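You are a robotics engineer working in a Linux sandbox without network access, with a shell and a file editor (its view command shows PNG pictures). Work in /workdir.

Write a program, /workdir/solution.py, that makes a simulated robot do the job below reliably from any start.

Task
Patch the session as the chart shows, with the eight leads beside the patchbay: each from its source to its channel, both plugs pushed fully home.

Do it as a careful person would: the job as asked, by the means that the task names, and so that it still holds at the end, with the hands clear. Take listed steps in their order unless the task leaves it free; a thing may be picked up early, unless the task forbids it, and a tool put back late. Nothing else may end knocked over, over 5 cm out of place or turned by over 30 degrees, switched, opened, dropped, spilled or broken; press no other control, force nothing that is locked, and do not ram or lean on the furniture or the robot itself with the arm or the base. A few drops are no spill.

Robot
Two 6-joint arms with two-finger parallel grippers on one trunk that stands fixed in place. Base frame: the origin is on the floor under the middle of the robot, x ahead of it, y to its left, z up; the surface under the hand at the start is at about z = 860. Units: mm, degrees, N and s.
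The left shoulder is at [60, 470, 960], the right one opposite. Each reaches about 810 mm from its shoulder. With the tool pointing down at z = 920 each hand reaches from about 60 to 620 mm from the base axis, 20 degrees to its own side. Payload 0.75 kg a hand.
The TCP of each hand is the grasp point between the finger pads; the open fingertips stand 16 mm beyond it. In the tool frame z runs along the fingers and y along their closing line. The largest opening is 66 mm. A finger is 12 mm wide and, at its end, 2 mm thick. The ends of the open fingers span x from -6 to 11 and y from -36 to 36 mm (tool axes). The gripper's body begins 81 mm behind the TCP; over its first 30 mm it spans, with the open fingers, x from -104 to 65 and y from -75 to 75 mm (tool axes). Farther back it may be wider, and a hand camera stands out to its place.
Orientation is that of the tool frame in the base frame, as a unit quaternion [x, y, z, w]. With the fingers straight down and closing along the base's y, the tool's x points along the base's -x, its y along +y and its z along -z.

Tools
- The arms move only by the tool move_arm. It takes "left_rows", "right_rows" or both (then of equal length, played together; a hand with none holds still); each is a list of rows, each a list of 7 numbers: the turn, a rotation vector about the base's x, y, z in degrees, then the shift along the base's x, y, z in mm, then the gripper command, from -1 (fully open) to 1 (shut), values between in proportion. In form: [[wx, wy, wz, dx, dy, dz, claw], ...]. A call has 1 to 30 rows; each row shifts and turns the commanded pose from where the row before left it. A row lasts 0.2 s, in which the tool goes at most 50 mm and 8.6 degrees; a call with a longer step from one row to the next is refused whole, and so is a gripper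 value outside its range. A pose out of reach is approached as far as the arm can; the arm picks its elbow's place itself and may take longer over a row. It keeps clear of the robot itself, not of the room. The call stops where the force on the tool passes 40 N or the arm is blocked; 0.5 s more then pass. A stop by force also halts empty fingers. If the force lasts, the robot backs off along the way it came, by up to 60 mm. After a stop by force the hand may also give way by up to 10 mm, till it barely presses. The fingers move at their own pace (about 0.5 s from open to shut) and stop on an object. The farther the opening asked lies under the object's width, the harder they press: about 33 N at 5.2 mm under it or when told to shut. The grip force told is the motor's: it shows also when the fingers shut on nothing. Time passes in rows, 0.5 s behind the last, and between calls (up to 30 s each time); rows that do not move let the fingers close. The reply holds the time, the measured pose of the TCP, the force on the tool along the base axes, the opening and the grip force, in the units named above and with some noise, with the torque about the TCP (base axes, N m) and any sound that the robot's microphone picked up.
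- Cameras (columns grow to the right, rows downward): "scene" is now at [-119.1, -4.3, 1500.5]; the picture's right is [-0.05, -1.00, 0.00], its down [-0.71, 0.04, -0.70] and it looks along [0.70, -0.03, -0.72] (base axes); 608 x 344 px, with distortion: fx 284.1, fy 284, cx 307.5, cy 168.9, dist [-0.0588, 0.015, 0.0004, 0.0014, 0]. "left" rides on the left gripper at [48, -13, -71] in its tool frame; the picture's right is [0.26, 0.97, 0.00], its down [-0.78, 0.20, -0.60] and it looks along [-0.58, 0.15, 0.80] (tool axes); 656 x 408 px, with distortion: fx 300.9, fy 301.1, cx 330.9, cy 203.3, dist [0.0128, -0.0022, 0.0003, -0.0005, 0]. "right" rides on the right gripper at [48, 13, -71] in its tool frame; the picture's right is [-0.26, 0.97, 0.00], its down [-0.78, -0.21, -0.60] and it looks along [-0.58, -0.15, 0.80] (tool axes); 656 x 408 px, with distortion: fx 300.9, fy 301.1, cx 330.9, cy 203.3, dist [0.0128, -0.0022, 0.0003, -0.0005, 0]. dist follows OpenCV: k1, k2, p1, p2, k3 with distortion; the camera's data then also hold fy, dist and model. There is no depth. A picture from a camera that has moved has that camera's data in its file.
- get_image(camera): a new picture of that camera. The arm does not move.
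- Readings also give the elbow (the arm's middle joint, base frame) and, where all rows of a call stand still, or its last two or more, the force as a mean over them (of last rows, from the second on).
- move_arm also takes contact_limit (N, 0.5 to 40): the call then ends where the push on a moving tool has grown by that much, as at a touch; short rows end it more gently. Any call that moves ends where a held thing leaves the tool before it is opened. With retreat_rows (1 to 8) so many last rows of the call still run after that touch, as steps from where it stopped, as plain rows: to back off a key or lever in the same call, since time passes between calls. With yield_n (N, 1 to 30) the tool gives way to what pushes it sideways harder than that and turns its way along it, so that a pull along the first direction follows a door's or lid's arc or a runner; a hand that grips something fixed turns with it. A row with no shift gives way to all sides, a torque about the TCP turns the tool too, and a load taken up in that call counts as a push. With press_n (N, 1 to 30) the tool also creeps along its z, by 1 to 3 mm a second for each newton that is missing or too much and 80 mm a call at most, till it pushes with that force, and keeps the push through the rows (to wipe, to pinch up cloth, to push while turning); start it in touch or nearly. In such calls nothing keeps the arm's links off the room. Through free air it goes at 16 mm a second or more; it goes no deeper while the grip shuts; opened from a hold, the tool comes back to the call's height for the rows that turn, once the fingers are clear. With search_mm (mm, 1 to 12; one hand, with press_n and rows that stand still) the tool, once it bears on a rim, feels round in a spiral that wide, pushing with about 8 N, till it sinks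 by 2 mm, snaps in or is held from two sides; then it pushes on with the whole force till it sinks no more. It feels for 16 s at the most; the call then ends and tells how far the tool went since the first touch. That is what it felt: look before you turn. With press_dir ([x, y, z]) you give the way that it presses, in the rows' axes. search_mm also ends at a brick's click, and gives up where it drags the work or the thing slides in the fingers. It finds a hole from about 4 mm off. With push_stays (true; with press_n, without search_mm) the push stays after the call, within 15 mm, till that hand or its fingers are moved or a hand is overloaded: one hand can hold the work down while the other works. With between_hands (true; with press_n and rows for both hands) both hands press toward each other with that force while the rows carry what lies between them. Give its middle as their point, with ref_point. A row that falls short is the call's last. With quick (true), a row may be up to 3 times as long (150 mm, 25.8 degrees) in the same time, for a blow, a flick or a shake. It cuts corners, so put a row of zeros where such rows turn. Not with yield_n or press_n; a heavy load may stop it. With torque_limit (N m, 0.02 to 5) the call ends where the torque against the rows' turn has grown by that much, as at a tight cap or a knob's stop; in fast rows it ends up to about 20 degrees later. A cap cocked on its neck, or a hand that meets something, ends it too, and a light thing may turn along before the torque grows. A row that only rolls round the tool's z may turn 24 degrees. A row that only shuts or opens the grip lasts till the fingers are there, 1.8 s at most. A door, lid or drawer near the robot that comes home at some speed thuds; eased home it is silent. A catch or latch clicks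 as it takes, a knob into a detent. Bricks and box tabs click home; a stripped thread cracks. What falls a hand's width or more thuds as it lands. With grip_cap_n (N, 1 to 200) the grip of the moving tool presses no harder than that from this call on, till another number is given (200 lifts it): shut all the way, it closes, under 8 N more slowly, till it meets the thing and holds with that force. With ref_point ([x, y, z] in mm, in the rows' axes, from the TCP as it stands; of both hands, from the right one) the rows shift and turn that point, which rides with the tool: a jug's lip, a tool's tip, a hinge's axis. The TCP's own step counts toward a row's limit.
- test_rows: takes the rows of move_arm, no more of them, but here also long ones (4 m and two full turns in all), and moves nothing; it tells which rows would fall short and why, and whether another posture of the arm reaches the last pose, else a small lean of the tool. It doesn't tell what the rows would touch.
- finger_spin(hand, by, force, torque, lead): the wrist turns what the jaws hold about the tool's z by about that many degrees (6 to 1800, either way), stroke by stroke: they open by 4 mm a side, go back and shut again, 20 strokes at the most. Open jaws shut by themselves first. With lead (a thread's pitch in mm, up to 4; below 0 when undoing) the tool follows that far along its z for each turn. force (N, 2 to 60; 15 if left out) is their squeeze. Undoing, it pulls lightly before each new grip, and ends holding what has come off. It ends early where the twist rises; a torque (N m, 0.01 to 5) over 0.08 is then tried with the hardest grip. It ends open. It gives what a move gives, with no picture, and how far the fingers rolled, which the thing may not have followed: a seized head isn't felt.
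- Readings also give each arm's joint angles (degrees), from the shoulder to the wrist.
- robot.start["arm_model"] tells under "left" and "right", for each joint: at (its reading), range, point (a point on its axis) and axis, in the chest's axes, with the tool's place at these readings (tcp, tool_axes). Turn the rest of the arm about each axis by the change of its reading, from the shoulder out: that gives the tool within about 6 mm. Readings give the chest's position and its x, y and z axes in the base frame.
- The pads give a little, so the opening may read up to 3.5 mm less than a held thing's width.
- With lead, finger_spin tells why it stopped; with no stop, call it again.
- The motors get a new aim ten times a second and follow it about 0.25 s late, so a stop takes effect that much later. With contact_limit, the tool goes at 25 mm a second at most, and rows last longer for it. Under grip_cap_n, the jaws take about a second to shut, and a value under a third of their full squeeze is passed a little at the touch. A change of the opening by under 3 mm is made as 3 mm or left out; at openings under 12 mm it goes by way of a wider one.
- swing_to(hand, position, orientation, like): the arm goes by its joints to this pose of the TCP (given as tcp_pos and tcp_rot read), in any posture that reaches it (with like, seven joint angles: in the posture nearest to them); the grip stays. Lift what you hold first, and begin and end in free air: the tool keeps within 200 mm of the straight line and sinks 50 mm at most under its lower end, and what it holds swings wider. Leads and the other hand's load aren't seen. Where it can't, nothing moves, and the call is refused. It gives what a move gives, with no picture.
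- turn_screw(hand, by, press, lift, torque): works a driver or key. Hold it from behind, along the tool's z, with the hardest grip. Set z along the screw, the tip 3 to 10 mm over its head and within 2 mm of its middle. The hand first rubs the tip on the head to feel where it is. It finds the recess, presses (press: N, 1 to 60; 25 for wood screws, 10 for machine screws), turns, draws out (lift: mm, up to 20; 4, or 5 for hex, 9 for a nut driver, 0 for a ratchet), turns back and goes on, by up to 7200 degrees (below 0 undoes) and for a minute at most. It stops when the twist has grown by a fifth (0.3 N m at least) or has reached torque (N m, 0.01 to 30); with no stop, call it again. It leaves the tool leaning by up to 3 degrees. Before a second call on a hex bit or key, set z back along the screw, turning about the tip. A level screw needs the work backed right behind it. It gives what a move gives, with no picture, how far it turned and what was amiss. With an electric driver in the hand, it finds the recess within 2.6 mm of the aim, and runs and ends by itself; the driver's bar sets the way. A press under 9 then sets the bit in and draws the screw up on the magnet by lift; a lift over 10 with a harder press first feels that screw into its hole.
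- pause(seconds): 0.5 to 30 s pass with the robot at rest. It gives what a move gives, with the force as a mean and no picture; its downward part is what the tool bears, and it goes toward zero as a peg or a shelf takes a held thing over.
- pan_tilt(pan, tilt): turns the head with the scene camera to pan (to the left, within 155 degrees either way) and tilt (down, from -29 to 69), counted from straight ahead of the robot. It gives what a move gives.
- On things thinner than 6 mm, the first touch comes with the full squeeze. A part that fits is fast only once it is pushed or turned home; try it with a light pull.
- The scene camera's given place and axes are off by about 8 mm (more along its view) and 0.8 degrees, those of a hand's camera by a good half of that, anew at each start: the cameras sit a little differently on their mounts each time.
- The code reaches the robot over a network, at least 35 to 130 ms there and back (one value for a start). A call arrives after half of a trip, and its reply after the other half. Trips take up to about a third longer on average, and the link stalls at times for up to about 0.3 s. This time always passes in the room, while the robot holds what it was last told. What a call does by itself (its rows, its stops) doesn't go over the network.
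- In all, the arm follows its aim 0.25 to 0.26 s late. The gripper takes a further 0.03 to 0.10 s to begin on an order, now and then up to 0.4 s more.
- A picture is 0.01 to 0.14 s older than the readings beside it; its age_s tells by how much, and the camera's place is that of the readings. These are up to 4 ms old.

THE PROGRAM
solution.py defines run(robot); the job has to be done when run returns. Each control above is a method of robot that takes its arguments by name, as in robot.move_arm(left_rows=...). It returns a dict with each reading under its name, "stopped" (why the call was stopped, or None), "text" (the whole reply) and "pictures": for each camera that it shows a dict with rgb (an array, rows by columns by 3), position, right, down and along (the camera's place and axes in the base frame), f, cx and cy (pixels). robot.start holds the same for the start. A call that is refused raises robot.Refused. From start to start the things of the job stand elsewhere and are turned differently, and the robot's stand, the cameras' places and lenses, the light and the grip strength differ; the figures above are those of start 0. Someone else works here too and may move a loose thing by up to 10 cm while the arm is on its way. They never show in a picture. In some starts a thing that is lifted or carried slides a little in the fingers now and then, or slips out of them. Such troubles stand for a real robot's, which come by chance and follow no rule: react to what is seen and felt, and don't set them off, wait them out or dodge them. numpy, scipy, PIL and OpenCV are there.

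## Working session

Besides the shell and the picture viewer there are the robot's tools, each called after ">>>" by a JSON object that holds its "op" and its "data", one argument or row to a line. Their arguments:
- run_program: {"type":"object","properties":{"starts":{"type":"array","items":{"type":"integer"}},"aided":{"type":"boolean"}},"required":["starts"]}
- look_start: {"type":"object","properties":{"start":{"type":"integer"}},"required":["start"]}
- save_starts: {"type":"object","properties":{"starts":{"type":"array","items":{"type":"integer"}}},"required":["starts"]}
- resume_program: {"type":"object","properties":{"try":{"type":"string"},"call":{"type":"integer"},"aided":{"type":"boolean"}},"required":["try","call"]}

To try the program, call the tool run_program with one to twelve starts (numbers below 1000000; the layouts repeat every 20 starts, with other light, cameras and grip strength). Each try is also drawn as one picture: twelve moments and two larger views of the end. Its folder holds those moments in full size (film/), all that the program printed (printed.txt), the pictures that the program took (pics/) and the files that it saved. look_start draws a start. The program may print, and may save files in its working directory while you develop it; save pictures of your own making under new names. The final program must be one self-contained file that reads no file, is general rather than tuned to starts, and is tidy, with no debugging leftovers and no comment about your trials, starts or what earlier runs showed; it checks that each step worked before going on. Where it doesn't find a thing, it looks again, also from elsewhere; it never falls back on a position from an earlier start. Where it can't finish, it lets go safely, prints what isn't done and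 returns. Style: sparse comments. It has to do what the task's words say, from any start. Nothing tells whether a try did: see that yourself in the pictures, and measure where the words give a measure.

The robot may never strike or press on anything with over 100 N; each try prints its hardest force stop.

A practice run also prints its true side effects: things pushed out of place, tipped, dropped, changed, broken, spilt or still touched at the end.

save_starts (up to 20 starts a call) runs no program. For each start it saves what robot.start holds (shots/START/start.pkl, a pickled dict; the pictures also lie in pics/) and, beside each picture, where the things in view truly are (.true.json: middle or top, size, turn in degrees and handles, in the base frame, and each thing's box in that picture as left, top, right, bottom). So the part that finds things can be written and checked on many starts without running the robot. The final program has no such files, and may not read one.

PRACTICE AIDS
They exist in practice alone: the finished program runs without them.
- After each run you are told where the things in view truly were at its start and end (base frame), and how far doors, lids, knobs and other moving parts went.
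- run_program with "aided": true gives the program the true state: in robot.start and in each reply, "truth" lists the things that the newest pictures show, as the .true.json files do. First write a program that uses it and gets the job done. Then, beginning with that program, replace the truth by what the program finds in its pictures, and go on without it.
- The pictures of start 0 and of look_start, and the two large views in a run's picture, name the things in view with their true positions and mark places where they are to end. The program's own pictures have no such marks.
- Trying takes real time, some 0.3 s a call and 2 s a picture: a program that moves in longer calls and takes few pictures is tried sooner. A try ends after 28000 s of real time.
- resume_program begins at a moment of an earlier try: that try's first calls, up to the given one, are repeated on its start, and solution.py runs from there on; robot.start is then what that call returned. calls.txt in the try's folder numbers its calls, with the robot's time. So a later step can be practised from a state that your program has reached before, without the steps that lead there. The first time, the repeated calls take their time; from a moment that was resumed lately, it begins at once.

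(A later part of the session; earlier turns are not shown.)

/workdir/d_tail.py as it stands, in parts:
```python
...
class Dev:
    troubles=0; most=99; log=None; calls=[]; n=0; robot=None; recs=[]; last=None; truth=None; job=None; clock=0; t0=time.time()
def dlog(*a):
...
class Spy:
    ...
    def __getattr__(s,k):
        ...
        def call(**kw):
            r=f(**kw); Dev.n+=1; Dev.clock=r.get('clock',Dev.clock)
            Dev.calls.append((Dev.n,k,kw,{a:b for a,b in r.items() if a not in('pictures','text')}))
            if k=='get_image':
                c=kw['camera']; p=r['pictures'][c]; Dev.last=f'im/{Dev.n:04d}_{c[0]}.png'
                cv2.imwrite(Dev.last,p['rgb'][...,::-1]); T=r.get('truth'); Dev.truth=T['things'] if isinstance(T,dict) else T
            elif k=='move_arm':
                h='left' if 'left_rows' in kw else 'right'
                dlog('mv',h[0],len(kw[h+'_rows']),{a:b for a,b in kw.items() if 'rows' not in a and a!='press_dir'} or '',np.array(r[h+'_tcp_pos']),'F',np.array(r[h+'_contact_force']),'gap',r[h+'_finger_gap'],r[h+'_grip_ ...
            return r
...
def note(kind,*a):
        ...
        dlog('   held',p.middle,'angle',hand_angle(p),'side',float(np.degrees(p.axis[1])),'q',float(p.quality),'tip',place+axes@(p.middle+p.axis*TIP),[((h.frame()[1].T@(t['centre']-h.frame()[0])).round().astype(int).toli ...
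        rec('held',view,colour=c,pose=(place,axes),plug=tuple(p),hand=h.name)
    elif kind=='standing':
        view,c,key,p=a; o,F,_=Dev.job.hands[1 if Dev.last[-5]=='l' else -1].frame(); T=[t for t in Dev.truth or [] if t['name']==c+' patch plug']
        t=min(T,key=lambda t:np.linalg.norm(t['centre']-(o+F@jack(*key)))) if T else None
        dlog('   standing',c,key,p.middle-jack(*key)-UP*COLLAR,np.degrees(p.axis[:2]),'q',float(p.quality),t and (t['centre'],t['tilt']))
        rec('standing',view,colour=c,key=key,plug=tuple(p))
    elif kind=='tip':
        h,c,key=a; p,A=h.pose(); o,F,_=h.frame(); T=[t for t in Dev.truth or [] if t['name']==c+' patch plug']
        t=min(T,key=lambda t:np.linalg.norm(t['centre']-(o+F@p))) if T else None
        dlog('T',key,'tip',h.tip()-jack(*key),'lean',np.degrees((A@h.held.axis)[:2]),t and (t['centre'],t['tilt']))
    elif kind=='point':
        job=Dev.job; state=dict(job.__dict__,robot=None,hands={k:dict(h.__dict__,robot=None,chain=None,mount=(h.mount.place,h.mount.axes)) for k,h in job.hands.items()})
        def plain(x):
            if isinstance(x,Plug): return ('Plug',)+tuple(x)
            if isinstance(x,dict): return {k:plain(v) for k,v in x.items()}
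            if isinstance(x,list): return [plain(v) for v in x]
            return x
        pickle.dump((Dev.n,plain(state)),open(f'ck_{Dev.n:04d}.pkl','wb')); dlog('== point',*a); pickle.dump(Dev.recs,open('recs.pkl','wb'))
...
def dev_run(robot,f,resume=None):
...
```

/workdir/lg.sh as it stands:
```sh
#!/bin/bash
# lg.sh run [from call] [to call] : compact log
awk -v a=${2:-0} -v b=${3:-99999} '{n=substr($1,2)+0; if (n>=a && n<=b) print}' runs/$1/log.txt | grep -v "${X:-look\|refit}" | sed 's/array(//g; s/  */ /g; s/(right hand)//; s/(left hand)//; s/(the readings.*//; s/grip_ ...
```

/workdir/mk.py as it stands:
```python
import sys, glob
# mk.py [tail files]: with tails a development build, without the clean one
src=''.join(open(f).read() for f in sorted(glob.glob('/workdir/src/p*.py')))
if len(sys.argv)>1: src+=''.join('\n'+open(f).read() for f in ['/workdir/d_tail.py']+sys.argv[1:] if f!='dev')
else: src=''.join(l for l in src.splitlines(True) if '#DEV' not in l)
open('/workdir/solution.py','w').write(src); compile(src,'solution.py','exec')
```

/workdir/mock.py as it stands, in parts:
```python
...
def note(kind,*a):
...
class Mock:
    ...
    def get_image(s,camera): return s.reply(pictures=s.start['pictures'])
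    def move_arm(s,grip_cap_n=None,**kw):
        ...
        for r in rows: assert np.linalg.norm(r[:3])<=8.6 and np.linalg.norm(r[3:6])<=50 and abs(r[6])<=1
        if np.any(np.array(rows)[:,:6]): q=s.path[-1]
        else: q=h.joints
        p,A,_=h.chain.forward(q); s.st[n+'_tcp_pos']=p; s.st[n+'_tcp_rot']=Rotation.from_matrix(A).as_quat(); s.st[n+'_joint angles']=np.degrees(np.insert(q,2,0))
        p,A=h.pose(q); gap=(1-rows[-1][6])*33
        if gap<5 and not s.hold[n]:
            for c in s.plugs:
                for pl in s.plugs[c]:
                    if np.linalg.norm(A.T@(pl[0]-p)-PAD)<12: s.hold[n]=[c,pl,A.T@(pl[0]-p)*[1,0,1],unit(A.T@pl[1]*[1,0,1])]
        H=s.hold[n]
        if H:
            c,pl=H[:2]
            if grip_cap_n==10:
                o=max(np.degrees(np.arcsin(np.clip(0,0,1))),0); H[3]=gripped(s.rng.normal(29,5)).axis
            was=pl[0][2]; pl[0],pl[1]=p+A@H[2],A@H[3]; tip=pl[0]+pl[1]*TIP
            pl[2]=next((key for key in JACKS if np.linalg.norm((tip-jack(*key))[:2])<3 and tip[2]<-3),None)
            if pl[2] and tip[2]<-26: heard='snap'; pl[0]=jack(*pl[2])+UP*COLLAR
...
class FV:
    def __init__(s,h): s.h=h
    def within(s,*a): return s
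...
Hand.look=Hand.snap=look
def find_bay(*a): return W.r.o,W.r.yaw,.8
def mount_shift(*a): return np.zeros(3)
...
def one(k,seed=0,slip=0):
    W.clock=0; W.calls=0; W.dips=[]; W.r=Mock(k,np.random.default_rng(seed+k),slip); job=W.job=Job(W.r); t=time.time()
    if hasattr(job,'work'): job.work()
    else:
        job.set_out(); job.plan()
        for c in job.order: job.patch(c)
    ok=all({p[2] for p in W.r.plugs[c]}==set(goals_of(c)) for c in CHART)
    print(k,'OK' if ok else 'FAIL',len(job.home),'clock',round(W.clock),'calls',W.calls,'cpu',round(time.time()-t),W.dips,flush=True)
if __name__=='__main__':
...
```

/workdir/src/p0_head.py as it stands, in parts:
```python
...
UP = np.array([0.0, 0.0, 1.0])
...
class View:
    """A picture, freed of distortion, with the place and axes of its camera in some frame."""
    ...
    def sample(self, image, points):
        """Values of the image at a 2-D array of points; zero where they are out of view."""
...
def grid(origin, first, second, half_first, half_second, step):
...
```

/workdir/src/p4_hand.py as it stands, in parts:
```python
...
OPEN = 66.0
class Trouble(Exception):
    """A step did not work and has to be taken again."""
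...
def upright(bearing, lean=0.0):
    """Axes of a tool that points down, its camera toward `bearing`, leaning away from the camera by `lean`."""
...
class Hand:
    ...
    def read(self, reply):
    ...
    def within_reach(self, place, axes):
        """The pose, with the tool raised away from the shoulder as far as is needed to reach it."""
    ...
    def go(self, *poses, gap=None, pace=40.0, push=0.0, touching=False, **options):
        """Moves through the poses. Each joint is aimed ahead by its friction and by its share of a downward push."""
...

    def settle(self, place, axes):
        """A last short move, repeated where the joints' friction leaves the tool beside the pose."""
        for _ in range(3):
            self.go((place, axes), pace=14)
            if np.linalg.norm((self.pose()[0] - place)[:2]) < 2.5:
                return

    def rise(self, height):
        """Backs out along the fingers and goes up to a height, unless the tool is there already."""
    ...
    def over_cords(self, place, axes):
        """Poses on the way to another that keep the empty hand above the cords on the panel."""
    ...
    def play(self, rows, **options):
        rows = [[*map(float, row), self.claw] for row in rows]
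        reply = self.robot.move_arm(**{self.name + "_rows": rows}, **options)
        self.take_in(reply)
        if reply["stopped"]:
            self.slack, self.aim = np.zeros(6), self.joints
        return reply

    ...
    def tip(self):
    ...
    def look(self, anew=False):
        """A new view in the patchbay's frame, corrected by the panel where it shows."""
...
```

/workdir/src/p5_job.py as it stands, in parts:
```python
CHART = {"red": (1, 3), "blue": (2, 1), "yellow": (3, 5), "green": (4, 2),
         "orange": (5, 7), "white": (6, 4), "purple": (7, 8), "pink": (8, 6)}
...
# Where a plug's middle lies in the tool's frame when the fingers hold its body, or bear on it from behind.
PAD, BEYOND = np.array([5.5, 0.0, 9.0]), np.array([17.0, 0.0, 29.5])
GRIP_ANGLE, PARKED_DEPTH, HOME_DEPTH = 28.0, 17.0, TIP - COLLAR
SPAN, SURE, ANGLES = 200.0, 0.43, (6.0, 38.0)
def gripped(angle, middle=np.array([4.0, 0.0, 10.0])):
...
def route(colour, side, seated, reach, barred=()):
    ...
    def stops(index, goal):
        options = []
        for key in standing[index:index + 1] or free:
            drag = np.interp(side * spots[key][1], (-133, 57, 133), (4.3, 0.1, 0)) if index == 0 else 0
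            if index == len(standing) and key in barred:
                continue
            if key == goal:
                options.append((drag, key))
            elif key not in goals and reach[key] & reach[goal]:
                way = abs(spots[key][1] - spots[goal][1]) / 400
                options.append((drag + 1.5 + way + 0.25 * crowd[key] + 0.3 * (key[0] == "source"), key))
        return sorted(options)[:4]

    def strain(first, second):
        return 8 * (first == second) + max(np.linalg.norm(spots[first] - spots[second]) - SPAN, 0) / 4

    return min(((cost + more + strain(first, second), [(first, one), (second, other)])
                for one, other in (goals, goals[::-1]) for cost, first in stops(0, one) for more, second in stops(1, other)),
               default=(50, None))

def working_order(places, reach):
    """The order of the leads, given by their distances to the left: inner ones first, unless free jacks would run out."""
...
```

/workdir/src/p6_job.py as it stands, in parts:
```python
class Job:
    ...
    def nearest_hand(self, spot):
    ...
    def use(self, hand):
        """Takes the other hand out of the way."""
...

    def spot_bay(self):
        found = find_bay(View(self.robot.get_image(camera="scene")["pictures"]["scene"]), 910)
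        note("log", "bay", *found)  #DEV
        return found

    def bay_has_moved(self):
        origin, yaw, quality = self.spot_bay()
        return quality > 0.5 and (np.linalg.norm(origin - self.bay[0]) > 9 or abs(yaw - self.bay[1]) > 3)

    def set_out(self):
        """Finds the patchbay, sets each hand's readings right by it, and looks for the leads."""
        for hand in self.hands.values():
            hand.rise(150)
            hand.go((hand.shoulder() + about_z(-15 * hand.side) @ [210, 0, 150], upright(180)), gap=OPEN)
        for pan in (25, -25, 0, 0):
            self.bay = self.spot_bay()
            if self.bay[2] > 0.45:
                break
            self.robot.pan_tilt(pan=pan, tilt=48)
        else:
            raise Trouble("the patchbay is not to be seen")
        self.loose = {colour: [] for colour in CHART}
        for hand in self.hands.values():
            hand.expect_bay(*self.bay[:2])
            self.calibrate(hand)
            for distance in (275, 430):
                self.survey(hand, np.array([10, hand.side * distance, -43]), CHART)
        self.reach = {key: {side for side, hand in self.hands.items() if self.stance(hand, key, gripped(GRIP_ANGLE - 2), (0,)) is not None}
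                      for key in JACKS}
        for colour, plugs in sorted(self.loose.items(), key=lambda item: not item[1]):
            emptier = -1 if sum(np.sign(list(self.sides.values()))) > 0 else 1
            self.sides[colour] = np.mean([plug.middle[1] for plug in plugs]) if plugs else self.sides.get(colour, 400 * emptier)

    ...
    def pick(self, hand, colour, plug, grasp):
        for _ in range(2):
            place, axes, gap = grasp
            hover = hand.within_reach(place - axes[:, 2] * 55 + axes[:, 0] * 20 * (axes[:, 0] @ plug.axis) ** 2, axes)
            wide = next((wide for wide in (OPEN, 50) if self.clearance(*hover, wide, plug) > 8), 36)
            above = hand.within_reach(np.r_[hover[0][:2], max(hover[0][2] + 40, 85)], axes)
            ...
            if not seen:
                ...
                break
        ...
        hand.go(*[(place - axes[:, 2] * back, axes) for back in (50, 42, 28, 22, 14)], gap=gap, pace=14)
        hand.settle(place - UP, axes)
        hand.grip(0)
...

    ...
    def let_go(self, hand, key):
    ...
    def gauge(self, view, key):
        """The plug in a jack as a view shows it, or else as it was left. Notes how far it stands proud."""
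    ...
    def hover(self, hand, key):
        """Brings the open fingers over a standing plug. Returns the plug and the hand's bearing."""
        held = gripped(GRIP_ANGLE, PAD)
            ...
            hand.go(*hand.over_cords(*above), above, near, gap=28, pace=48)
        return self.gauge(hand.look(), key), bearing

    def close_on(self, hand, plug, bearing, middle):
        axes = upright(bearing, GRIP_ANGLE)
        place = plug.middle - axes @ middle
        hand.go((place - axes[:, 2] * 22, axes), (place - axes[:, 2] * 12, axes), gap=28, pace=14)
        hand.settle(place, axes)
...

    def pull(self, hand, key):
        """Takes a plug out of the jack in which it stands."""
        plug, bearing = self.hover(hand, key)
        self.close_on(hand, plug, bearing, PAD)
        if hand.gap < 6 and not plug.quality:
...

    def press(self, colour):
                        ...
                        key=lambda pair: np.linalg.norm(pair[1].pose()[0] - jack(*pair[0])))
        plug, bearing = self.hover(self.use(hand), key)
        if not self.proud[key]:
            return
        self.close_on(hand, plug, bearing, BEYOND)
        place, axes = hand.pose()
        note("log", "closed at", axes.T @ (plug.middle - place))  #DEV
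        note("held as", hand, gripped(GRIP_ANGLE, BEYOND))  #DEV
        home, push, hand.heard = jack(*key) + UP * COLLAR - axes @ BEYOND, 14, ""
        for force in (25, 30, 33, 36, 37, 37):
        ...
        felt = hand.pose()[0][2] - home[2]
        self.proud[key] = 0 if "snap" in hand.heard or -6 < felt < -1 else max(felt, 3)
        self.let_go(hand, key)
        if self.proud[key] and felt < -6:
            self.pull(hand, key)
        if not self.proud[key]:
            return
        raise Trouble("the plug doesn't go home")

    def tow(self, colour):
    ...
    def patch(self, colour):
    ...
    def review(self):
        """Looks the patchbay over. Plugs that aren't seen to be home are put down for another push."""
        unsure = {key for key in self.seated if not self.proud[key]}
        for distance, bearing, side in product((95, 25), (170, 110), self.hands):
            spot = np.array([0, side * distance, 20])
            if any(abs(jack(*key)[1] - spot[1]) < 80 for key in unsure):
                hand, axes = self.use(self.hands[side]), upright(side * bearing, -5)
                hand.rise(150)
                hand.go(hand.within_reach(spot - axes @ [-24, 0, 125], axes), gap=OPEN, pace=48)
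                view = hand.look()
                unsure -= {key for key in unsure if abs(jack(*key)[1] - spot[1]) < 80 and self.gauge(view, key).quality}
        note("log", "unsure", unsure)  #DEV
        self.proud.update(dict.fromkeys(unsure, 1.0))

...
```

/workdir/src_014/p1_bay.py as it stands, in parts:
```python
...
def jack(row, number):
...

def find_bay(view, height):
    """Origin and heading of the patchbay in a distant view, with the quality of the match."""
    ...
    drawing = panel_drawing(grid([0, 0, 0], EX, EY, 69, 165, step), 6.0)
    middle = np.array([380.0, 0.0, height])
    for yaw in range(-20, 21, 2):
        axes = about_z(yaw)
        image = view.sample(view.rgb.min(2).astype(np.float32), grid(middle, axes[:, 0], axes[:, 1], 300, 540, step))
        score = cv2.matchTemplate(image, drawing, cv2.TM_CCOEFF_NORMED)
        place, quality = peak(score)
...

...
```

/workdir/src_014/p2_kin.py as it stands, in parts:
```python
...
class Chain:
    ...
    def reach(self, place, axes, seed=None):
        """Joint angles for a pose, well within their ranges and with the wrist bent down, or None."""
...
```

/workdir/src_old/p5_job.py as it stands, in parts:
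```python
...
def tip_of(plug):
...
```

```bash
cd /workdir && python3 - <<'EOF'
def sub(p,*pairs):
    s=open(p).read()
    for a,b in pairs:
        assert s.count(a)==1,(p,a,s.count(a)); s=s.replace(a,b)
    open(p,'w').write(s)
sub('src/p1_bay.py',
('def find_bay(view, height):','def find_bay(view, middle=(380.0, 0.0, 910.0), yaws=range(-20, 21, 2), reach=(231, 375)):'),
('''    middle = np.array([380.0, 0.0, height])
    for yaw in range(-20, 21, 2):''','''    for yaw in yaws:'''),
('''        image = view.sample(view.rgb.min(2).astype(np.float32), grid(middle, axes[:, 0], axes[:, 1], 300, 540, step))
        score = cv2.matchTemplate(image, drawing, cv2.TM_CCOEFF_NORMED)''','''        points = grid(middle, axes[:, 0], axes[:, 1], 69 + reach[0], 165 + reach[1], step)
        score = cv2.matchTemplate(view.sample(view.rgb.min(2).astype(np.float32), points), drawing, cv2.TM_CCOEFF_NORMED)'''))
sub('src/p4_hand.py',
('''    def settle(self, place, axes):
        """A last short move, repeated where the joints' friction leaves the tool beside the pose."""''','''    def settle(self, place, axes, matter=(1, 1, 1)):
        """A last short move, repeated where the joints' friction leaves the tool off along the axes that matter."""'''),
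('np.linalg.norm((self.pose()[0] - place)[:2]) < 2.5','np.linalg.norm((self.pose()[0] - place) * matter) < 2.5'),
('''        reply = self.robot.move_arm(**{self.name + "_rows": rows}, **options)
''','''        try:
            reply = self.robot.move_arm(**{self.name + "_rows": rows}, **options)
        except self.robot.Refused as refusal:
            raise Trouble("a move was refused") from refusal
'''))
sub('src/p5_job.py',
('np.array([17.0, 0.0, 29.5])','np.array([16.8, 0.0, 28.8])'),
('''    def strain(first, second):
        return 8 * (first == second) + max(np.linalg.norm(spots[first] - spots[second]) - SPAN, 0) / 4

    return min(((cost + more + strain(first, second), [(first, one), (second, other)])
                for one, other in (goals, goals[::-1]) for cost, first in stops(0, one) for more, second in stops(1, other)),
               default=(50, None))''','''    ways = []
    for one, other in (goals, goals[::-1]):
        for (cost, first), (more, second) in product(stops(0, one), stops(1, other)):
            strain = max(np.linalg.norm(spots[first] - spots[second]) - SPAN, 0)
            if first != second and strain < 37:
                ways.append((cost + more + strain / 4, [(first, one), (second, other)]))
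    return min(ways, default=(50, None))'''),
('return sorted(options)[:4]','return sorted(options)[:6]'))
sub('src/p6_job.py',
('''    def spot_bay(self):
        found = find_bay(View(self.robot.get_image(camera="scene")["pictures"]["scene"]), 910)
        note("log", "bay", *found)  #DEV
        return found

    def bay_has_moved(self):
        origin, yaw, quality = self.spot_bay()
        return quality > 0.5 and (np.linalg.norm(origin - self.bay[0]) > 9 or abs(yaw - self.bay[1]) > 3)
''','''    def scene(self):
        return View(self.robot.get_image(camera="scene")["pictures"]["scene"])

    def bay_has_moved(self):
        view, (origin, yaw, _) = self.scene(), self.bay
        note("log", "bay", *find_bay(view), find_bay(view, origin, [yaw], (6, 6))[2])  #DEV
        return find_bay(view)[2] > max(find_bay(view, origin, [yaw], (6, 6))[2] + 0.12, 0.45)
'''),
('''            self.bay = self.spot_bay()
''','''            self.bay = find_bay(self.scene())
            note("log", "bay", *self.bay)  #DEV
'''),
('hand.settle(place - UP, axes)','hand.settle(place - UP, axes, matter=(1, 1, 0))'),
('''    def close_on(self, hand, plug, bearing, middle):
        axes = upright(bearing, GRIP_ANGLE)
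        place = plug.middle - axes @ middle
        hand.go(''','''    def close_at(self, hand, place, axes):
        hand.go('''),
('''Returns the plug and the hand's bearing."""''','''Returns the plug and the tool's axes for it."""'''),
('return self.gauge(hand.look(), key), bearing','return self.gauge(hand.look(), key), axes'),
('''        plug, bearing = self.hover(hand, key)
        self.close_on(hand, plug, bearing, PAD)''','''        plug, axes = self.hover(hand, key)
        self.close_at(hand, plug.middle - axes @ PAD, axes)'''),
('plug, bearing = self.hover(self.use(hand), key)','plug, axes = self.hover(self.use(hand), key)'),
('''        self.close_on(hand, plug, bearing, BEYOND)
        place, axes = hand.pose()
        note("log", "closed at", axes.T @ (plug.middle - place))  #DEV
        note("held as", hand, gripped(GRIP_ANGLE, BEYOND))  #DEV
''','''        self.close_at(hand, plug.middle - axes @ BEYOND + UP * 4, axes)
        note("log", "closed at", hand.pose()[0] + hand.pose()[1] @ BEYOND - plug.middle, "gap", hand.gap)  #DEV
'''),
('''        self.proud[key] = 0 if "snap" in hand.heard or -6 < felt < -1 else max(felt, 3)
        self.let_go(hand, key)
        if self.proud[key] and felt < -6:
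            self.pull(hand, key)
        if not self.proud[key]:
            return
        raise Trouble("the plug doesn't go home")
''','''        note("log", "felt", felt, hand.heard, hand.force)  #DEV
        if "snap" in hand.heard or felt > -6:
            self.proud[key] = 0 if "snap" in hand.heard or felt < -1 else max(felt, 2)
        self.let_go(hand, key)
        if self.proud[key]:
            if felt <= -6:
                self.pull(hand, key)
            raise Trouble("the plug doesn't go home")
'''),
('''        for distance, bearing, side in product((95, 25), (170, 110), self.hands):
            spot = np.array([0, side * distance, 20])
            if any(abs(jack(*key)[1] - spot[1]) < 80 for key in unsure):
                hand, axes = self.use(self.hands[side]), upright(side * bearing, -5)
                hand.rise(150)
                hand.go(hand.within_reach(spot - axes @ [-24, 0, 125], axes), gap=OPEN, pace=48)
                view = hand.look()
                unsure -= {key for key in unsure if abs(jack(*key)[1] - spot[1]) < 80 and self.gauge(view, key).quality}
''','''        for y in (114, 38, -38, -114):
            place = np.array([-95, y, 105])
            hand = self.use(self.nearest_hand(place))
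            pose = hand.within_reach(place, upright(180, 10))
            hand.go(*hand.over_cords(*pose), pose, gap=OPEN, pace=48)
            view = hand.look()
            unsure -= {key for key in unsure if abs(jack(*key)[1] - y) < 100 and self.gauge(view, key).quality}
'''))
sub('d_tail.py',
("h,c,key=a; p,A=h.pose();","h,c,key=a; p,A=h.pose(); H=h.held or gripped(GRIP_ANGLE,BEYOND);"),
("h.tip()-jack(*key),'lean',np.degrees((A@h.held.axis)[:2])","p+A@tip_of(H)-jack(*key),'lean',np.degrees((A@H.axis)[:2])"),
("            Dev.calls.append(","            if Dev.clock>Dev.until: raise RuntimeError('out of time')\n            Dev.calls.append("),
("troubles=0; most=99;","troubles=0; most=99; until=1e9;"))
sub('mock.py',
("if np.linalg.norm(A.T@(pl[0]-p)-PAD)<12:","if np.linalg.norm(A.T@(pl[0]-p)-PAD)<12 or pl[2] and np.linalg.norm(A.T@(pl[0]-p)-BEYOND)<8:"),
("def find_bay(*a):","def find_bay(*a,**k):"),
("len(job.home),","sum(map(job.done,CHART)),"))
EOF
python3 mk.py e.py; (python3 mock.py 0 1 2 3 4 5 6 7 8 9 > /tmp/m1.txt 2>&1 & python3 mock.py s 10 11 12 13 14 15 16 17 18 19 > /tmp/m2.txt 2>&1; wait); cut -c1-200 /tmp/m1.txt /tmp/m2.txt | head -90
```

```text
Traceback (most recent call last):
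  File "/workdir/mock.py", line 88, in <module>
    for k in [int(a) for a in sys.argv[1:] if a.isdigit()]: one(k,0,slip)
                                                            ~~~^^^^^^^^^^
  File "/workdir/mock.py", line 80, in one
    if hasattr(job,'work'): job.work()
                            ~~~~~~~~^^
  File "<string>", line 1338, in work
  File "<string>", line 884, in set_out
  File "<string>", line 918, in survey
  File "<string>", line 930, in sight
  File "<string>", line 924, in is_standing
AttributeError: 'FV' object has no attribute 'place'
Traceback (most recent call last):
  File "/workdir/mock.py", line 88, in <module>
    for k in [int(a) for a in sys.argv[1:] if a.isdigit()]: one(k,0,slip)
                                                            ~~~^^^^^^^^^^
  File "/workdir/mock.py", line 80, in one
    if hasattr(job,'work'): job.work()
                            ~~~~~~~~^^
  File "<string>", line 1338, in work
  File "<string>", line 884, in set_out
  File "<string>", line 918, in survey
  File "<string>", line 930, in sight
  File "<string>", line 924, in is_standing
AttributeError: 'FV' object has no attribute 'place'
```

```bash
cd /workdir && sed -i 's/    def __init__(s,h): s.h=h/    def __init__(s,h): s.h=h; s.place=h.pose()[0]+h.pose()[1]@h.mount.place/' mock.py && (python3 mock.py 0 1 2 3 4 5 6 7 8 9 > /tmp/m1.txt 2>&1 & python3 mock.py s 10 11 12 13 14 15 16 17 18 19 > /tmp/m2.txt 2>&1; wait); cut -c1-170 /tmp/m1.txt /tmp/m2.txt | head -70
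```

```text
0 OK 8 clock 747 calls 452 cpu 12 [(30, 17), (30, 19), (30, 13), (30, 15), (30, 19), (30, 19), (30, 19), (30, 12), (20, 10), (30, 6), (30, 15), (30, 15), (20, 10), (20, 1
1 OK 8 clock 751 calls 450 cpu 13 [(30, 19), (30, 20), (30, 17), (30, 19), (20, 10), (30, 19), (30, 5), (20, 10), (20, 10), (20, 10), (20, 10), (20, 10), (20, 10), (20, 1
2 OK 8 clock 762 calls 465 cpu 12 [(30, 19), (30, 21), (20, 10), (30, 19), (30, 21), (30, 19), (30, 19), (30, 19), (30, 12), (10, 6), (30, 13), (30, 15), (30, 15), (20, 1
3 OK 8 clock 743 calls 452 cpu 12 [(30, 19), (30, 21), (20, 10), (30, 19), (30, 21), (30, 19), (30, 19), (30, 19), (30, 12), (20, 10), (20, 13), (30, 15), (30, 15), (20, 
4 OK 8 clock 742 calls 450 cpu 12 [(30, 19), (30, 21), (30, 3), (20, 9), (30, 19), (30, 19), (30, 19), (30, 12), (10, 6), (30, 14), (30, 15), (30, 15), (20, 10), (20, 10)
5 OK 8 clock 805 calls 503 cpu 13 [(30, 19), (30, 12), (30, 19), (0, 9), (30, 19), (10, 8), (30, 19), (10, 8), (20, 10), (10, 7), (20, 10), (20, 10), (20, 10), (30, 5), (
6 OK 8 clock 793 calls 493 cpu 12 [(30, 17), (30, 12), (30, 19), (30, 12), (30, 19), (30, 19), (30, 19), (30, 19), (20, 8), (20, 10), (30, 10), (20, 10), (10, 6), (20, 10
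7 OK 8 clock 789 calls 491 cpu 13 [(20, 13), (30, 12), (30, 19), (30, 10), (30, 19), (30, 19), (30, 19), (10, 8), (20, 10), (30, 14), (20, 10), (20, 10), (20, 10), (30, 5
8 OK 8 clock 804 calls 505 cpu 13 [(30, 19), (30, 21), (30, 19), (30, 19), (20, 10), (20, 11), (20, 10), (30, 5), (20, 10), (20, 10), (20, 10), (20, 8), (20, 10), (20, 10
9 OK 8 clock 794 calls 493 cpu 13 [(20, 9), (30, 11), (30, 19), (30, 12), (30, 19), (30, 19), (30, 19), (20, 8), (30, 19), (20, 10), (30, 4), (20, 10), (20, 10), (20, 10)
10 OK 8 clock 756 calls 463 cpu 13 [(30, 19), (30, 19), (30, 3), (20, 9), (20, 10), (30, 13), (20, 10), (20, 10), (20, 10), (20, 8), (20, 10), (20, 10), (20, 10), (20, 10
    353 TROUBLE the arm was stopped
    478 TROUBLE the arm was stopped
    554 TROUBLE the arm was stopped
    572 TROUBLE the arm was stopped
11 OK 8 clock 859 calls 509 cpu 15 [(30, 17), (30, 11), (20, 10), (30, 21), (30, 19), (30, 19), (30, 19), (30, 12), (30, 21), (10, 6), (30, 13), (30, 22), (30, 15), (30, 
    232 TROUBLE the arm was stopped
12 OK 8 clock 808 calls 471 cpu 13 [(30, 19), (30, 11), (20, 10), (30, 21), (20, 10), (30, 3), (30, 19), (30, 14), (30, 15), (30, 15), (20, 10), (20, 10), (20, 10), (20, 
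13 OK 8 clock 787 calls 490 cpu 12 [(30, 19), (30, 12), (30, 19), (30, 10), (30, 19), (30, 19), (30, 19), (20, 8), (30, 3), (30, 5), (20, 10), (20, 10), (20, 10), (30, 5)
    190 TROUBLE the arm was stopped
    635 TROUBLE the arm was stopped
14 OK 8 clock 783 calls 468 cpu 14 [(30, 19), (30, 19), (30, 3), (20, 9), (30, 19), (30, 19), (30, 19), (30, 19), (30, 12), (20, 10), (30, 13), (30, 15), (30, 15), (20, 1
    708 TROUBLE the arm was stopped
15 OK 8 clock 779 calls 460 cpu 13 [(30, 19), (30, 19), (30, 13), (30, 15), (20, 10), (10, 11), (20, 10), (20, 10), (20, 10), (20, 10), (20, 10), (20, 10), (20, 10), (30,
    357 TROUBLE the arm was stopped
16 OK 8 clock 782 calls 465 cpu 13 [(30, 19), (30, 21), (30, 17), (30, 15), (20, 10), (20, 9), (30, 15), (30, 15), (30, 15), (20, 10), (20, 10), (20, 10), (20, 10), (30, 
    43 TROUBLE the arm was stopped
    303 TROUBLE the arm was stopped
    454 TROUBLE the arm was stopped
    647 TROUBLE the arm was stopped
17 OK 8 clock 877 calls 520 cpu 15 [(20, 9), (20, 9), (30, 12), (30, 19), (30, 10), (30, 19), (30, 19), (30, 19), (30, 19), (20, 8), (30, 15), (20, 10), (20, 11), (20, 10
    80 TROUBLE the arm was stopped
    265 TROUBLE the arm was stopped
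    324 TROUBLE the arm was stopped
    670 TROUBLE the arm was stopped
18 OK 8 clock 898 calls 539 cpu 16 [(30, 17), (30, 10), (30, 19), (30, 19), (30, 12), (30, 19), (30, 19), (20, 8), (20, 8), (30, 19), (20, 8), (20, 10), (30, 10), (20, 10
    558 TROUBLE the arm was stopped
19 OK 8 clock 857 calls 523 cpu 14 [(30, 17), (30, 10), (30, 19), (30, 12), (30, 19), (30, 19), (30, 19), (10, 8), (20, 10), (20, 17), (20, 10), (20, 10), (30, 15), (30, 
```

```bash
cd /workdir && cat > e.py <<'EOF'
def exp(job):
    Dev.most=3; Dev.until=170
    job.set_out(); order=working_order(job.sides,job.reach); note('log','order',order); note('point')
    job.bay_has_moved(); job.patch(order[0]); job.bay_has_moved(); job.review()
    print(job.seated,job.proud)
def run(robot): dev_run(robot,exp)
EOF
python3 mk.py e.py
```

```text
(no output)
```

>>> {"op": "run_program", "data": {
  "starts": [2,5,10,11],
  "aided": true
}}

```text
start 2: the program ran to its end; ended at 170 s after 152 calls; force stops 3, the hardest at 46 N; side effects: patch blue lead a is still touched; picture: runs/015_start2/film.png
truly, at the start (base frame, mm): red patch lead middle [407.0, 300.0, 863.0]; red patch plug middle [301.0, 318.0, 866.0], turned 90.0 degrees; red patch plug middle [301.0, 282.0, 866.0], turned 90.0 degrees; blue patch lead middle [400.0, -158.0, 863.0]; blue patch plug middle [293.0, -150.0, 866.0], turned 95.0 degrees; blue patch plug middle [296.0, -186.0, 866.0], turned 95.0 degrees; yellow patch lead middle [413.0, 448.0, 863.0]; yellow patch plug middle [306.0, 464.0, 866.0], turned 91.0 degrees; yellow patch plug middle [306.0, 428.0, 866.0], turned 91.0 degrees; green patch lead middle [408.0, -324.0, 863.0]; green patch plug middle [301.0, -306.0, 866.0],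 turned 90.0 degrees; green patch plug middle [301.0, -342.0, 866.0], turned 90.0 degrees; orange patch lead middle [413.0, 375.0, 863.0]; orange patch plug middle [307.0, 394.0, 866.0], turned 90.0 degrees; orange patch plug middle [307.0, 358.0, 866.0], turned 90.0 degrees; white patch lead middle [407.0, -252.0, 863.0]
truly, at the end (base frame, mm): red patch lead middle [407.0, 300.0, 863.0]; red patch plug middle [301.0, 318.0, 866.0], turned 90.0 degrees; red patch plug middle [301.0, 282.0, 866.0], turned 90.0 degrees; blue patch lead middle [310.0, 203.0, 970.0]; blue patch plug middle [349.0, 166.0, 930.0], turned -120.0 degrees; blue patch plug middle [290.0, 207.0, 916.0], turned 99.0 degrees; yellow patch lead middle [413.0, 448.0, 863.0]; yellow patch plug middle [306.0, 464.0, 866.0], turned 91.0 degrees; yellow patch plug middle [306.0, 428.0, 866.0], turned 91.0 degrees; green patch lead middle [408.0, -324.0, 863.0]; green patch plug middle [301.0, -306.0, 866.0], turned 90.0 degrees; green patch plug middle [301.0, -342.0, 866.0], turned 90.0 degrees; orange patch lead middle [413.0, 375.0, 863.0]; orange patch plug middle [307.0, 394.0, 866.0], turned 90.0 degrees; orange patch plug middle [307.0, 358.0, 866.0], turned 90.0 degrees; white patch lead middle [407.0, -252.0, 863.0]
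UP * 4, axes)
    ~~~~~~~~~~~~~^^^^^^^^^^^^^^^^^^^^^^^^^^^^^^^^^^^^^^^^^^^^^^^^^^
  File "solution.py", line 1176, in close_at
    hand.grip(0)
    ~~~~~~~~~^^^
  File "solution.py", line 658, in grip
    return self.play([np.zeros(6)], **options)
           ~~~~~~~~~^^^^^^^^^^^^^^^^^^^^^^^^^^
  File "solution.py", line 639, in play
    reply = self.robot.move_arm(**{self.name + "_rows": rows}, **options)
  File "solution.py", line 1381, in call
    if Dev.clock>Dev.until: raise RuntimeError('out of time')
                            ^^^^^^^^^^^^^^^^^^^^^^^^^^^^^^^^^
RuntimeError: out of time

start 5: the program ran to its end; ended at 136 s after 112 calls; force stops 0; side effects: none; picture: runs/015_start5/film.png
truly, at the start (base frame, mm): red patch lead middle [499.0, 118.0, 885.0]; red patch plug middle [402.0, 147.0, 866.0], turned 85.0 degrees; red patch plug middle [399.0, 111.0, 866.0], turned 85.0 degrees; blue patch lead middle [508.0, -320.0, 863.0]; blue patch plug middle [401.0, -308.0, 866.0], turned 93.0 degrees; blue patch plug middle [403.0, -344.0, 866.0], turned 93.0 degrees; yellow patch lead middle [507.0, 295.0, 865.0]; yellow patch plug middle [401.0, 312.0, 866.0], turned 90.0 degrees; yellow patch plug middle [401.0, 276.0, 866.0], turned 90.0 degrees; green patch lead middle [507.0, -474.0, 863.0]; green patch plug middle [401.0, -456.0, 866.0], turned 90.0 degrees; green patch plug middle [401.0, -492.0, 866.0], turned 90.0 degrees; orange patch lead middle [474.0, 222.0, 863.0]; orange patch plug middle [367.0, 236.0, 866.0], turned 92.0 degrees; orange patch plug middle [368.0, 200.0, 866.0], turned 92.0 degrees; white patch lead middle [507.0, -402.0, 863.0]
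truly, at the end (base frame, mm): red patch lead middle [411.0, 4.0, 947.0]; red patch plug middle [424.0, 29.0, 916.0], turned -27.0 degrees; red patch plug middle [363.0, -46.0, 916.0], turned 56.0 degrees; blue patch lead middle [508.0, -320.0, 863.0]; blue patch plug middle [401.0, -308.0, 866.0], turned 93.0 degrees; blue patch plug middle [403.0, -344.0, 866.0], turned 93.0 degrees; yellow patch lead middle [507.0, 295.0, 865.0]; yellow patch plug middle [401.0, 312.0, 866.0], turned 90.0 degrees; yellow patch plug middle [401.0, 276.0, 866.0], turned 90.0 degrees; green patch lead middle [507.0, -474.0, 863.0]; green patch plug middle [401.0, -456.0, 866.0], turned 90.0 degrees; green patch plug middle [401.0, -492.0, 866.0], turned 90.0 degrees; orange patch lead middle [474.0, 222.0, 863.0]; orange patch plug middle [367.0, 236.0, 866.0], turned 92.0 degrees; orange patch plug middle [368.0, 200.0, 866.0], turned 92.0 degrees; white patch lead middle [507.0, -402.0, 863.0]
{('source', 1): 'red', ('channel', 3): 'red'} {('source', 1): 1.0, ('channel', 3): 0}

start 10: the program ran to its end; ended at 173 s after 154 calls; force stops 0; side effects: patch blue lead is still touched; picture: runs/015_start10/film.png
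truly, at the start (base frame, mm): red patch lead middle [457.0, 249.0, 863.0]; red patch plug middle [351.0, 268.0, 866.0], turned 90.0 degrees; red patch plug middle [351.0, 232.0, 866.0], turned 90.0 degrees; blue patch lead middle [510.0, -193.0, 864.0]; blue patch plug middle [403.0, -180.0, 866.0], turned 93.0 degrees; blue patch plug middle [406.0, -215.0, 866.0], turned 95.0 degrees; yellow patch lead middle [457.0, 394.0, 863.0]; yellow patch plug middle [351.0, 412.0, 866.0], turned 90.0 degrees; yellow patch plug middle [351.0, 376.0, 866.0], turned 90.0 degrees; green patch lead middle [457.0, -374.0, 863.0]; green patch plug middle [351.0, -356.0, 866.0], turned 90.0 degrees; green patch plug middle [351.0, -392.0, 866.0], turned 90.0 degrees; orange patch lead middle [457.0, 322.0, 863.0]; orange patch plug middle [351.0, 340.0, 866.0], turned 90.0 degrees; orange patch plug middle [351.0, 304.0, 866.0], turned 90.0 degrees; white patch lead middle [410.0, -263.0, 863.0]
truly, at the end (base frame, mm): red patch lead middle [457.0, 249.0, 863.0]; red patch plug middle [351.0, 268.0, 866.0], turned 90.0 degrees; red patch plug middle [351.0, 232.0, 866.0], turned 90.0 degrees; blue patch lead middle [327.0, 186.0, 1010.0]; blue patch plug middle [378.0, 143.0, 930.0], turned -58.0 degrees; blue patch plug middle [314.0, 175.0, 916.0], turned 70.0 degrees; yellow patch lead middle [457.0, 394.0, 863.0]; yellow patch plug middle [351.0, 412.0, 866.0], turned 90.0 degrees; yellow patch plug middle [351.0, 376.0, 866.0], turned 90.0 degrees; green patch lead middle [457.0, -374.0, 863.0]; green patch plug middle [351.0, -356.0, 866.0], turned 90.0 degrees; green patch plug middle [351.0, -392.0, 866.0], turned 90.0 degrees; orange patch lead middle [457.0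, 322.0, 863.0]; orange patch plug middle [351.0, 340.0, 866.0], turned 90.0 degrees; orange patch plug middle [351.0, 304.0, 866.0], turned 90.0 degrees; white patch lead middle [410.0, -263.0, 863.0]
ach(np.array([-20, hand.side * distance, height]), upright(hand.side * bearing, -10)))
    ~~~~~~~^^^^^^^^^^^^^^^^^^^^^^^^^^^^^^^^^^^^^^^^^^^^^^^^^^^^^^^^^^^^^^^^^^^^^^^^^^^^^^^^^^^^^^^^^^^^^^^^^^^^^
  File "solution.py", line 602, in go
    reply = self.play(rows[first:first + 30], **options)
  File "solution.py", line 639, in play
    reply = self.robot.move_arm(**{self.name + "_rows": rows}, **options)
  File "solution.py", line 1381, in call
    if Dev.clock>Dev.until: raise RuntimeError('out of time')
                            ^^^^^^^^^^^^^^^^^^^^^^^^^^^^^^^^^
RuntimeError: out of time

start 11: the program ran to its end; ended at 171 s after 140 calls; force stops 1, the hardest at 40 N; side effects: none; picture: runs/015_start11/film.png
truly, at the start (base frame, mm): red patch lead middle [379.0, 303.0, 863.0]; red patch plug middle [280.0, 316.0, 866.0], turned 94.0 degrees; red patch plug middle [283.0, 280.0, 866.0], turned 94.0 degrees; blue patch lead middle [431.0, -155.0, 863.0]; blue patch plug middle [325.0, -135.0, 866.0], turned 89.0 degrees; blue patch plug middle [324.0, -171.0, 866.0], turned 89.0 degrees; yellow patch lead middle [458.0, 444.0, 863.0]; yellow patch plug middle [352.0, 461.0, 866.0], turned 90.0 degrees; yellow patch plug middle [352.0, 425.0, 866.0], turned 90.0 degrees; green patch lead middle [407.0, -324.0, 863.0]; green patch plug middle [301.0, -306.0, 866.0], turned 90.0 degrees; green patch plug middle [301.0, -342.0, 866.0], turned 90.0 degrees; orange patch lead middle [407.0, 372.0, 863.0]; orange patch plug middle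 [301.0, 390.0, 866.0], turned 90.0 degrees; orange patch plug middle [301.0, 354.0, 866.0], turned 90.0 degrees; white patch lead middle [399.0, -247.0, 863.0]
truly, at the end (base frame, mm): red patch lead middle [379.0, 303.0, 863.0]; red patch plug middle [280.0, 316.0, 866.0], turned 94.0 degrees; red patch plug middle [283.0, 280.0, 866.0], turned 94.0 degrees; blue patch lead middle [279.0, 200.0, 971.0]; blue patch plug middle [342.0, 168.0, 931.0], turned -130.0 degrees; blue patch plug middle [281.0, 204.0, 916.0], turned 93.0 degrees; yellow patch lead middle [458.0, 444.0, 863.0]; yellow patch plug middle [352.0, 461.0, 866.0], turned 90.0 degrees; yellow patch plug middle [352.0, 425.0, 866.0], turned 90.0 degrees; green patch lead middle [407.0, -324.0, 863.0]; green patch plug middle [301.0, -306.0, 866.0], turned 90.0 degrees; green patch plug middle [301.0, -342.0, 866.0], turned 90.0 degrees; orange patch lead middle [407.0, 372.0, 863.0]; orange patch plug middle [301.0, 390.0, 866.0], turned 90.0 degrees; orange patch plug middle [301.0, 354.0, 866.0], turned 90.0 degrees; white patch lead middle [399.0, -247.0, 863.0]
 close_at
    hand.go((place - axes[:, 2] * 22, axes), (place - axes[:, 2] * 12, axes), gap=28, pace=14)
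    ~~~~~~~^^^^^^^^^^^^^^^^^^^^^^^^^^^^^^^^^^^^^^^^^^^^^^^^^^^^^^^^^^^^^^^^^^^^^^^^^^^^^^^^^^^
  File "solution.py", line 602, in go
    reply = self.play(rows[first:first + 30], **options)
  File "solution.py", line 639, in play
    reply = self.robot.move_arm(**{self.name + "_rows": rows}, **options)
  File "solution.py", line 1381, in call
    if Dev.clock>Dev.until: raise RuntimeError('out of time')
                            ^^^^^^^^^^^^^^^^^^^^^^^^^^^^^^^^^
RuntimeError: out of time
```

```bash
cd /workdir; export X="look\|refit\|route\|tight"; W=170 ./lg.sh 015_start5 22 200 | grep -v "^ File\|~~" | awk '{n=substr($1,2)+0; if (n>66 || $3!="mv") print}' | cut -c1-160
```

```text
[22 34] bay [ 411.7 -118.9 910. ] -2.0 0.78 0.79
[22 34] grasp 8.09 15.43 30 [100. 10.]
[24 39] plugs red [([ 15., 212., -43.]), 176, 0, 0.55), ([ 17., 247., -43.]), 176, 0, 0.53)]
[24 39] grasp 8.09 14.93 30 [100. 10.]
[27 43] picked at [ 5.3 1.3 10.3]
[29 45] held [ 2.2 0.3 12.8] angle 100.25 side -0.72 q 0.56 tip [-34. 248.9 22.6] [([-5, 251, 25], 90), ([-4, 215, -41], 90)]
[29 45] == point red {}
[29 45] pivot 1.66 12.17 20 [ 0.6 168.2 -33. ] 20.0
[33 53] held [ 1.1 0.5 10.2] angle 29.01 side 0.44 q 0.62 tip [ -2.2 184. 12.7] [([-8, 206, 48], 26), ([2, 212, -40], 82)]
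[35 58] held [1.3 0.4 9.9] angle 28.62 side 0.28 q 0.53 tip [ 26.9 134.3 20. ] [([21, 136, 59], 2), ([19, 203, -38], 77)]
[37 60] T (S, 1) tip [0.9 1.8 9.8] lean [0.5 0.4] ([424.0, 31.0, 956.0], 2)
[39 61] T (S, 1) tip [-0.3 -0.4 6.2] lean [ 0.5 -0.2] ([423.0, 30.0, 953.0], 2)
[41 62] T (S, 1) tip [-1.4 1.4 2.5] lean [-0.1 0.6] ([422.0, 31.0, 949.0], 1)
[43 63] T (S, 1) tip [ 1.2 -0.8 3.8] lean [0.5 0.1] ([424.0, 29.0, 951.0], 2)
[45 64] T (S, 1) tip [ 0.1 -0.4 -7.7] lean [ 0.4 -0.3] ([423.0, 30.0, 939.0], 2)
[46 65] T (S, 1) tip [ 1. -0.1 -17.9] lean [0.5 0. ] ([423.0, 30.0, 939.0], 2)
[50 69] standing red (S, 1) [ 0.8 -1.2 11. ] [-1.3 1.4] q 0.5 ([424.0, 29.0, 929.0], 0)
[50 69] == point red {s1: re11}
[52 71] plugs red [([ 55., 212., -41.]), 119, -6, 0.54)]
[52 71] grasp 8.89 12.97 30 [108. 23.9]
[54 73] plugs red [([ 55., 212., -40.]), 119, -7, 0.59)]
[54 73] grasp 9.02 14.14 30 [108. 25.5]
[57 77] picked at [ 7.1 -0.9 9. ]
[59 78] held [6. 0.4 8.9] angle 106.93 side -0.1 q 0.41 tip [ 27.3 264.2 18.1] [([23, 134, 21], 0), ([36, 236, 25], 82)]
[59 78] == point red {s1: re11}
[59 78] pivot 3.03 12.78 30 [-56.2 168.8 -23.5] 20.0
[63 90] held [6.8 0.4 6.7] angle 30.12 side -0.89 q 0.68 tip [-50.7 181.6 20.4] [([23, 134, 21], 0), ([-51, 204, 54], 28)]
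[65 94] held [6.5 0.2 7.4] angle 32.11 side -1.42 q 0.6 tip [-33.3 61.2 19.8] [([23, 134, 21], 0), ([-37, 61, 58], 3)]
[67 95] T (C, 3) tip [ 1.5 -0.7 8.3] lean [-1.3 -0.3] ([365.0, -46.0, 955.0], 3)
[68 96] mv l 1 [365.5 -40.7 969.6] F [ 10.1 -14.8 0.6] gap 12.0 32.7 
[69 96] T (C, 3) tip [0.4 0.4 3.9] lean [-1.1 -0.8] ([363.0, -44.0, 951.0], 3)
[70 98] mv l 2 [364.4 -41.2 962.6] F [ 2.4 -1.8 6.3] gap 12.0 32.5 
[71 98] T (C, 3) tip [-0.8 -0.4 -3. ] lean [-1. -1.4] ([362.0, -45.0, 944.0], 4)
[72 99] mv l 1 [364.2 -41.3 955.1] F [-7.6 12.4 -0.7] gap 11.7 33.4 
[73 99] T (C, 3) tip [ -1.1 0.2 -10.4] lean [-1.4 -0.8] ([362.0, -44.0, 937.0], 3)
[74 100] mv l 2 [364.8 -42.2 947.1] F [ 1.2 -4. 12.4] gap 11.7 33.2 
[74 100] T (C, 3) tip [ 0.2 -0.2 -18.8] lean [-1.2 -0.9] ([362.0, -44.0, 937.0], 3)
[75 101] mv l 1 [364.8 -42.3 947. ] F [ 1.1 -3.5 7.5] gap 11.7 33.6 
[76 102] mv l 1 [364.5 -42.5 947. ] F [-0.7 0.8 0.2] gap 23.7 0.0 
[77 103] mv l 2 [353.1 -20.3 985.8] F [ 7.7 -13.1 0.6] gap 23.7 0.1 
[78 103] standing red (C, 3) [ 0.6 -0.3 11.5] [-1.1 -0. ] q 0.54 ([363.0, -45.0, 928.0], 1)
[78 103] == point red {s1: re11, c3: re11}
[79 103] standing red (C, 3) [ 0.3 0. 12. ] [-0.2 -0.8] q 0.51 ([363.0, -45.0, 928.0], 1)
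[80 105] mv l 3 [360.1 -36.1 988.5] F [-7.9 13.9 -3.2] gap 27.8 0.0 
[81 106] mv l 1 [364.5 -40.9 975.6] F [-8.4 13.8 -3.1] gap 27.6 0.2 
[82 107] mv l 1 [364.1 -41.8 975.9] F [-8.8 11.9 -0.5] gap 6.2 33.2 
[82 107] closed at [-0.5 -0.1 3.2] gap 6.2
[83 108] mv l 2 [364.3 -41.7 963.1] F [ 4. -7.1 21.6] gap 6.2 33.2 snap 
[84 108] T (C, 3) tip [ -0.1 -0.1 -26.7] lean [ 0.1 -0.1] ([363.0, -46.0, 916.0], 0)
[84 108] felt 2.96 snap [ 4. -7.1 21.6]
[85 109] mv l 1 [364.1 -41.9 963. ] F [-5.2 5.5 2.6] gap 6.2 33.3 
[86 110] mv l 1 [363.9 -42. 963. ] F [ 0.4 -2.1 0.1] gap 24.2 0.1 
[87 111] mv l 2 [ 353.4 -22.5 1004.9] F [ 7.7 -14.5 3.1] gap 24.2 0.1 
[88 111] standing red (C, 3) [-0.1 -0.6 -1.1] [-1.1 0.3] q 0.46 ([363.0, -46.0, 916.0], 0)
[88 111] == point red {s1: re11, c3: re0}
[89 113] mv l 6 [410.1 54.5 995.6] F [ 2.8 -4.6 3.3] gap 28.3 0.1 
[90 113] standing red (S, 1) [ 1.2 -2. 10. ] [-2.3 2.4] q 0.46 ([424.0, 29.0, 929.0], 0)
[91 115] mv l 3 [419.6 34.7 984.6] F [-7.7 11.4 -2.5] gap 28.3 0.1 
[92 116] mv l 2 [425.3 29.2 973.3] F [-9.5 10.3 -2.3] gap 28.3 0.1 
[93 117] mv l 1 [427.3 29.4 973.6] F [-6.2 6.8 -0.8] gap 6.2 32.7 
[93 117] closed at [ 1.1 -0.8 4.2] gap 6.2
[94 118] mv l 2 [427.8 30.9 963.1] F [ 6.3 -6. 18.8] gap 6.2 33.4 
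[95 118] T (S, 1) tip [ 2.6 -2.5 -25.6] lean [ 0.3 -0.4] ([424.0, 29.0, 918.0], 1)
[96 119] mv l 2 [427.1 31.2 960.5] F [ 4.6 -5.1 26.3] gap 6.2 33.3 snap 
[97 119] T (S, 1) tip [ 2.2 -2.5 -29.2] lean [ 0.5 -0.6] ([424.0, 29.0, 916.0], 1)
[97 119] felt 0.55 snap [ 4.6 -5.1 26.3]
[98 120] mv l 1 [427. 30.8 960.4] F [ 5.1 -5.8 5.9] gap 6.2 33.0 
[99 122] mv l 1 [426.9 30.9 960.5] F [ 0.8 -0.5 -0.3] gap 24.2 0.0 
[100 122] mv l 2 [ 413.8 47.2 1004.6] F [ 8.9 -12. 1.4] gap 24.2 0.0 
[101 122] standing red (S, 1) [ 0.1 -0.4 -0.8] [-1.2 -0.5] q 0.34 ([424.0, 29.0, 916.0], 0)
[101 122] == point red {s1: re0, c3: re0}
[102 122] bay [ 411.7 -119.4 910. ] -2.0 0.76 0.76
[103 126] mv l 11 [ 299.8 18.3 1018.1] F [ 8.4 -17.6 4.3] gap 66.0 0.1 
[104 126] standing red (C, 3) [-0.3 -0.1 -1.7] [1.1 1.5] q 0.12 ([363.0, -46.0, 916.0], 0)
[104 126] standing red (S, 1) [ 0.5 0.5 -2. ] [-1.6 -0.6] q 0.26 ([424.0, 29.0, 916.0], 0)
[105 127] mv l 2 [ 296.7 18. 1059.5] F [-7. 16.8 -8.5] gap 66.0 0.0 
[106 129] mv l 6 [ 347.2 252.2 1083.2] F [ 8.7 -6.7 4.7] gap 66.0 0.0 
[107 132] mv r 12 [ 296.2 -70.9 1021.3] F [1.4 2.6 2.9] gap 66.0 0.0 
[108 132] standing red (C, 3) [ 0.2 0. -1. ] [-0.9 -0.5] q 0.41 ([363.0, -46.0, 916.0], 0)
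[108 132] standing red (S, 1) [ 0.9 -0.9 49.3] [-0.7 0.7] q 0.0 ([424.0, 29.0, 916.0], 0)
[109 134] mv r 5 [ 294.2 -141. 1006.7] F [2. 2.1 4.3] gap 66.0 0.1 
[111 136] mv r 6 [ 287.7 -214.8 1016.4] F [-0.9 1.1 3.3] gap 66.0 0.1 
[112 136] unsure {(S, 1)}
[112 136] real 530.99
```

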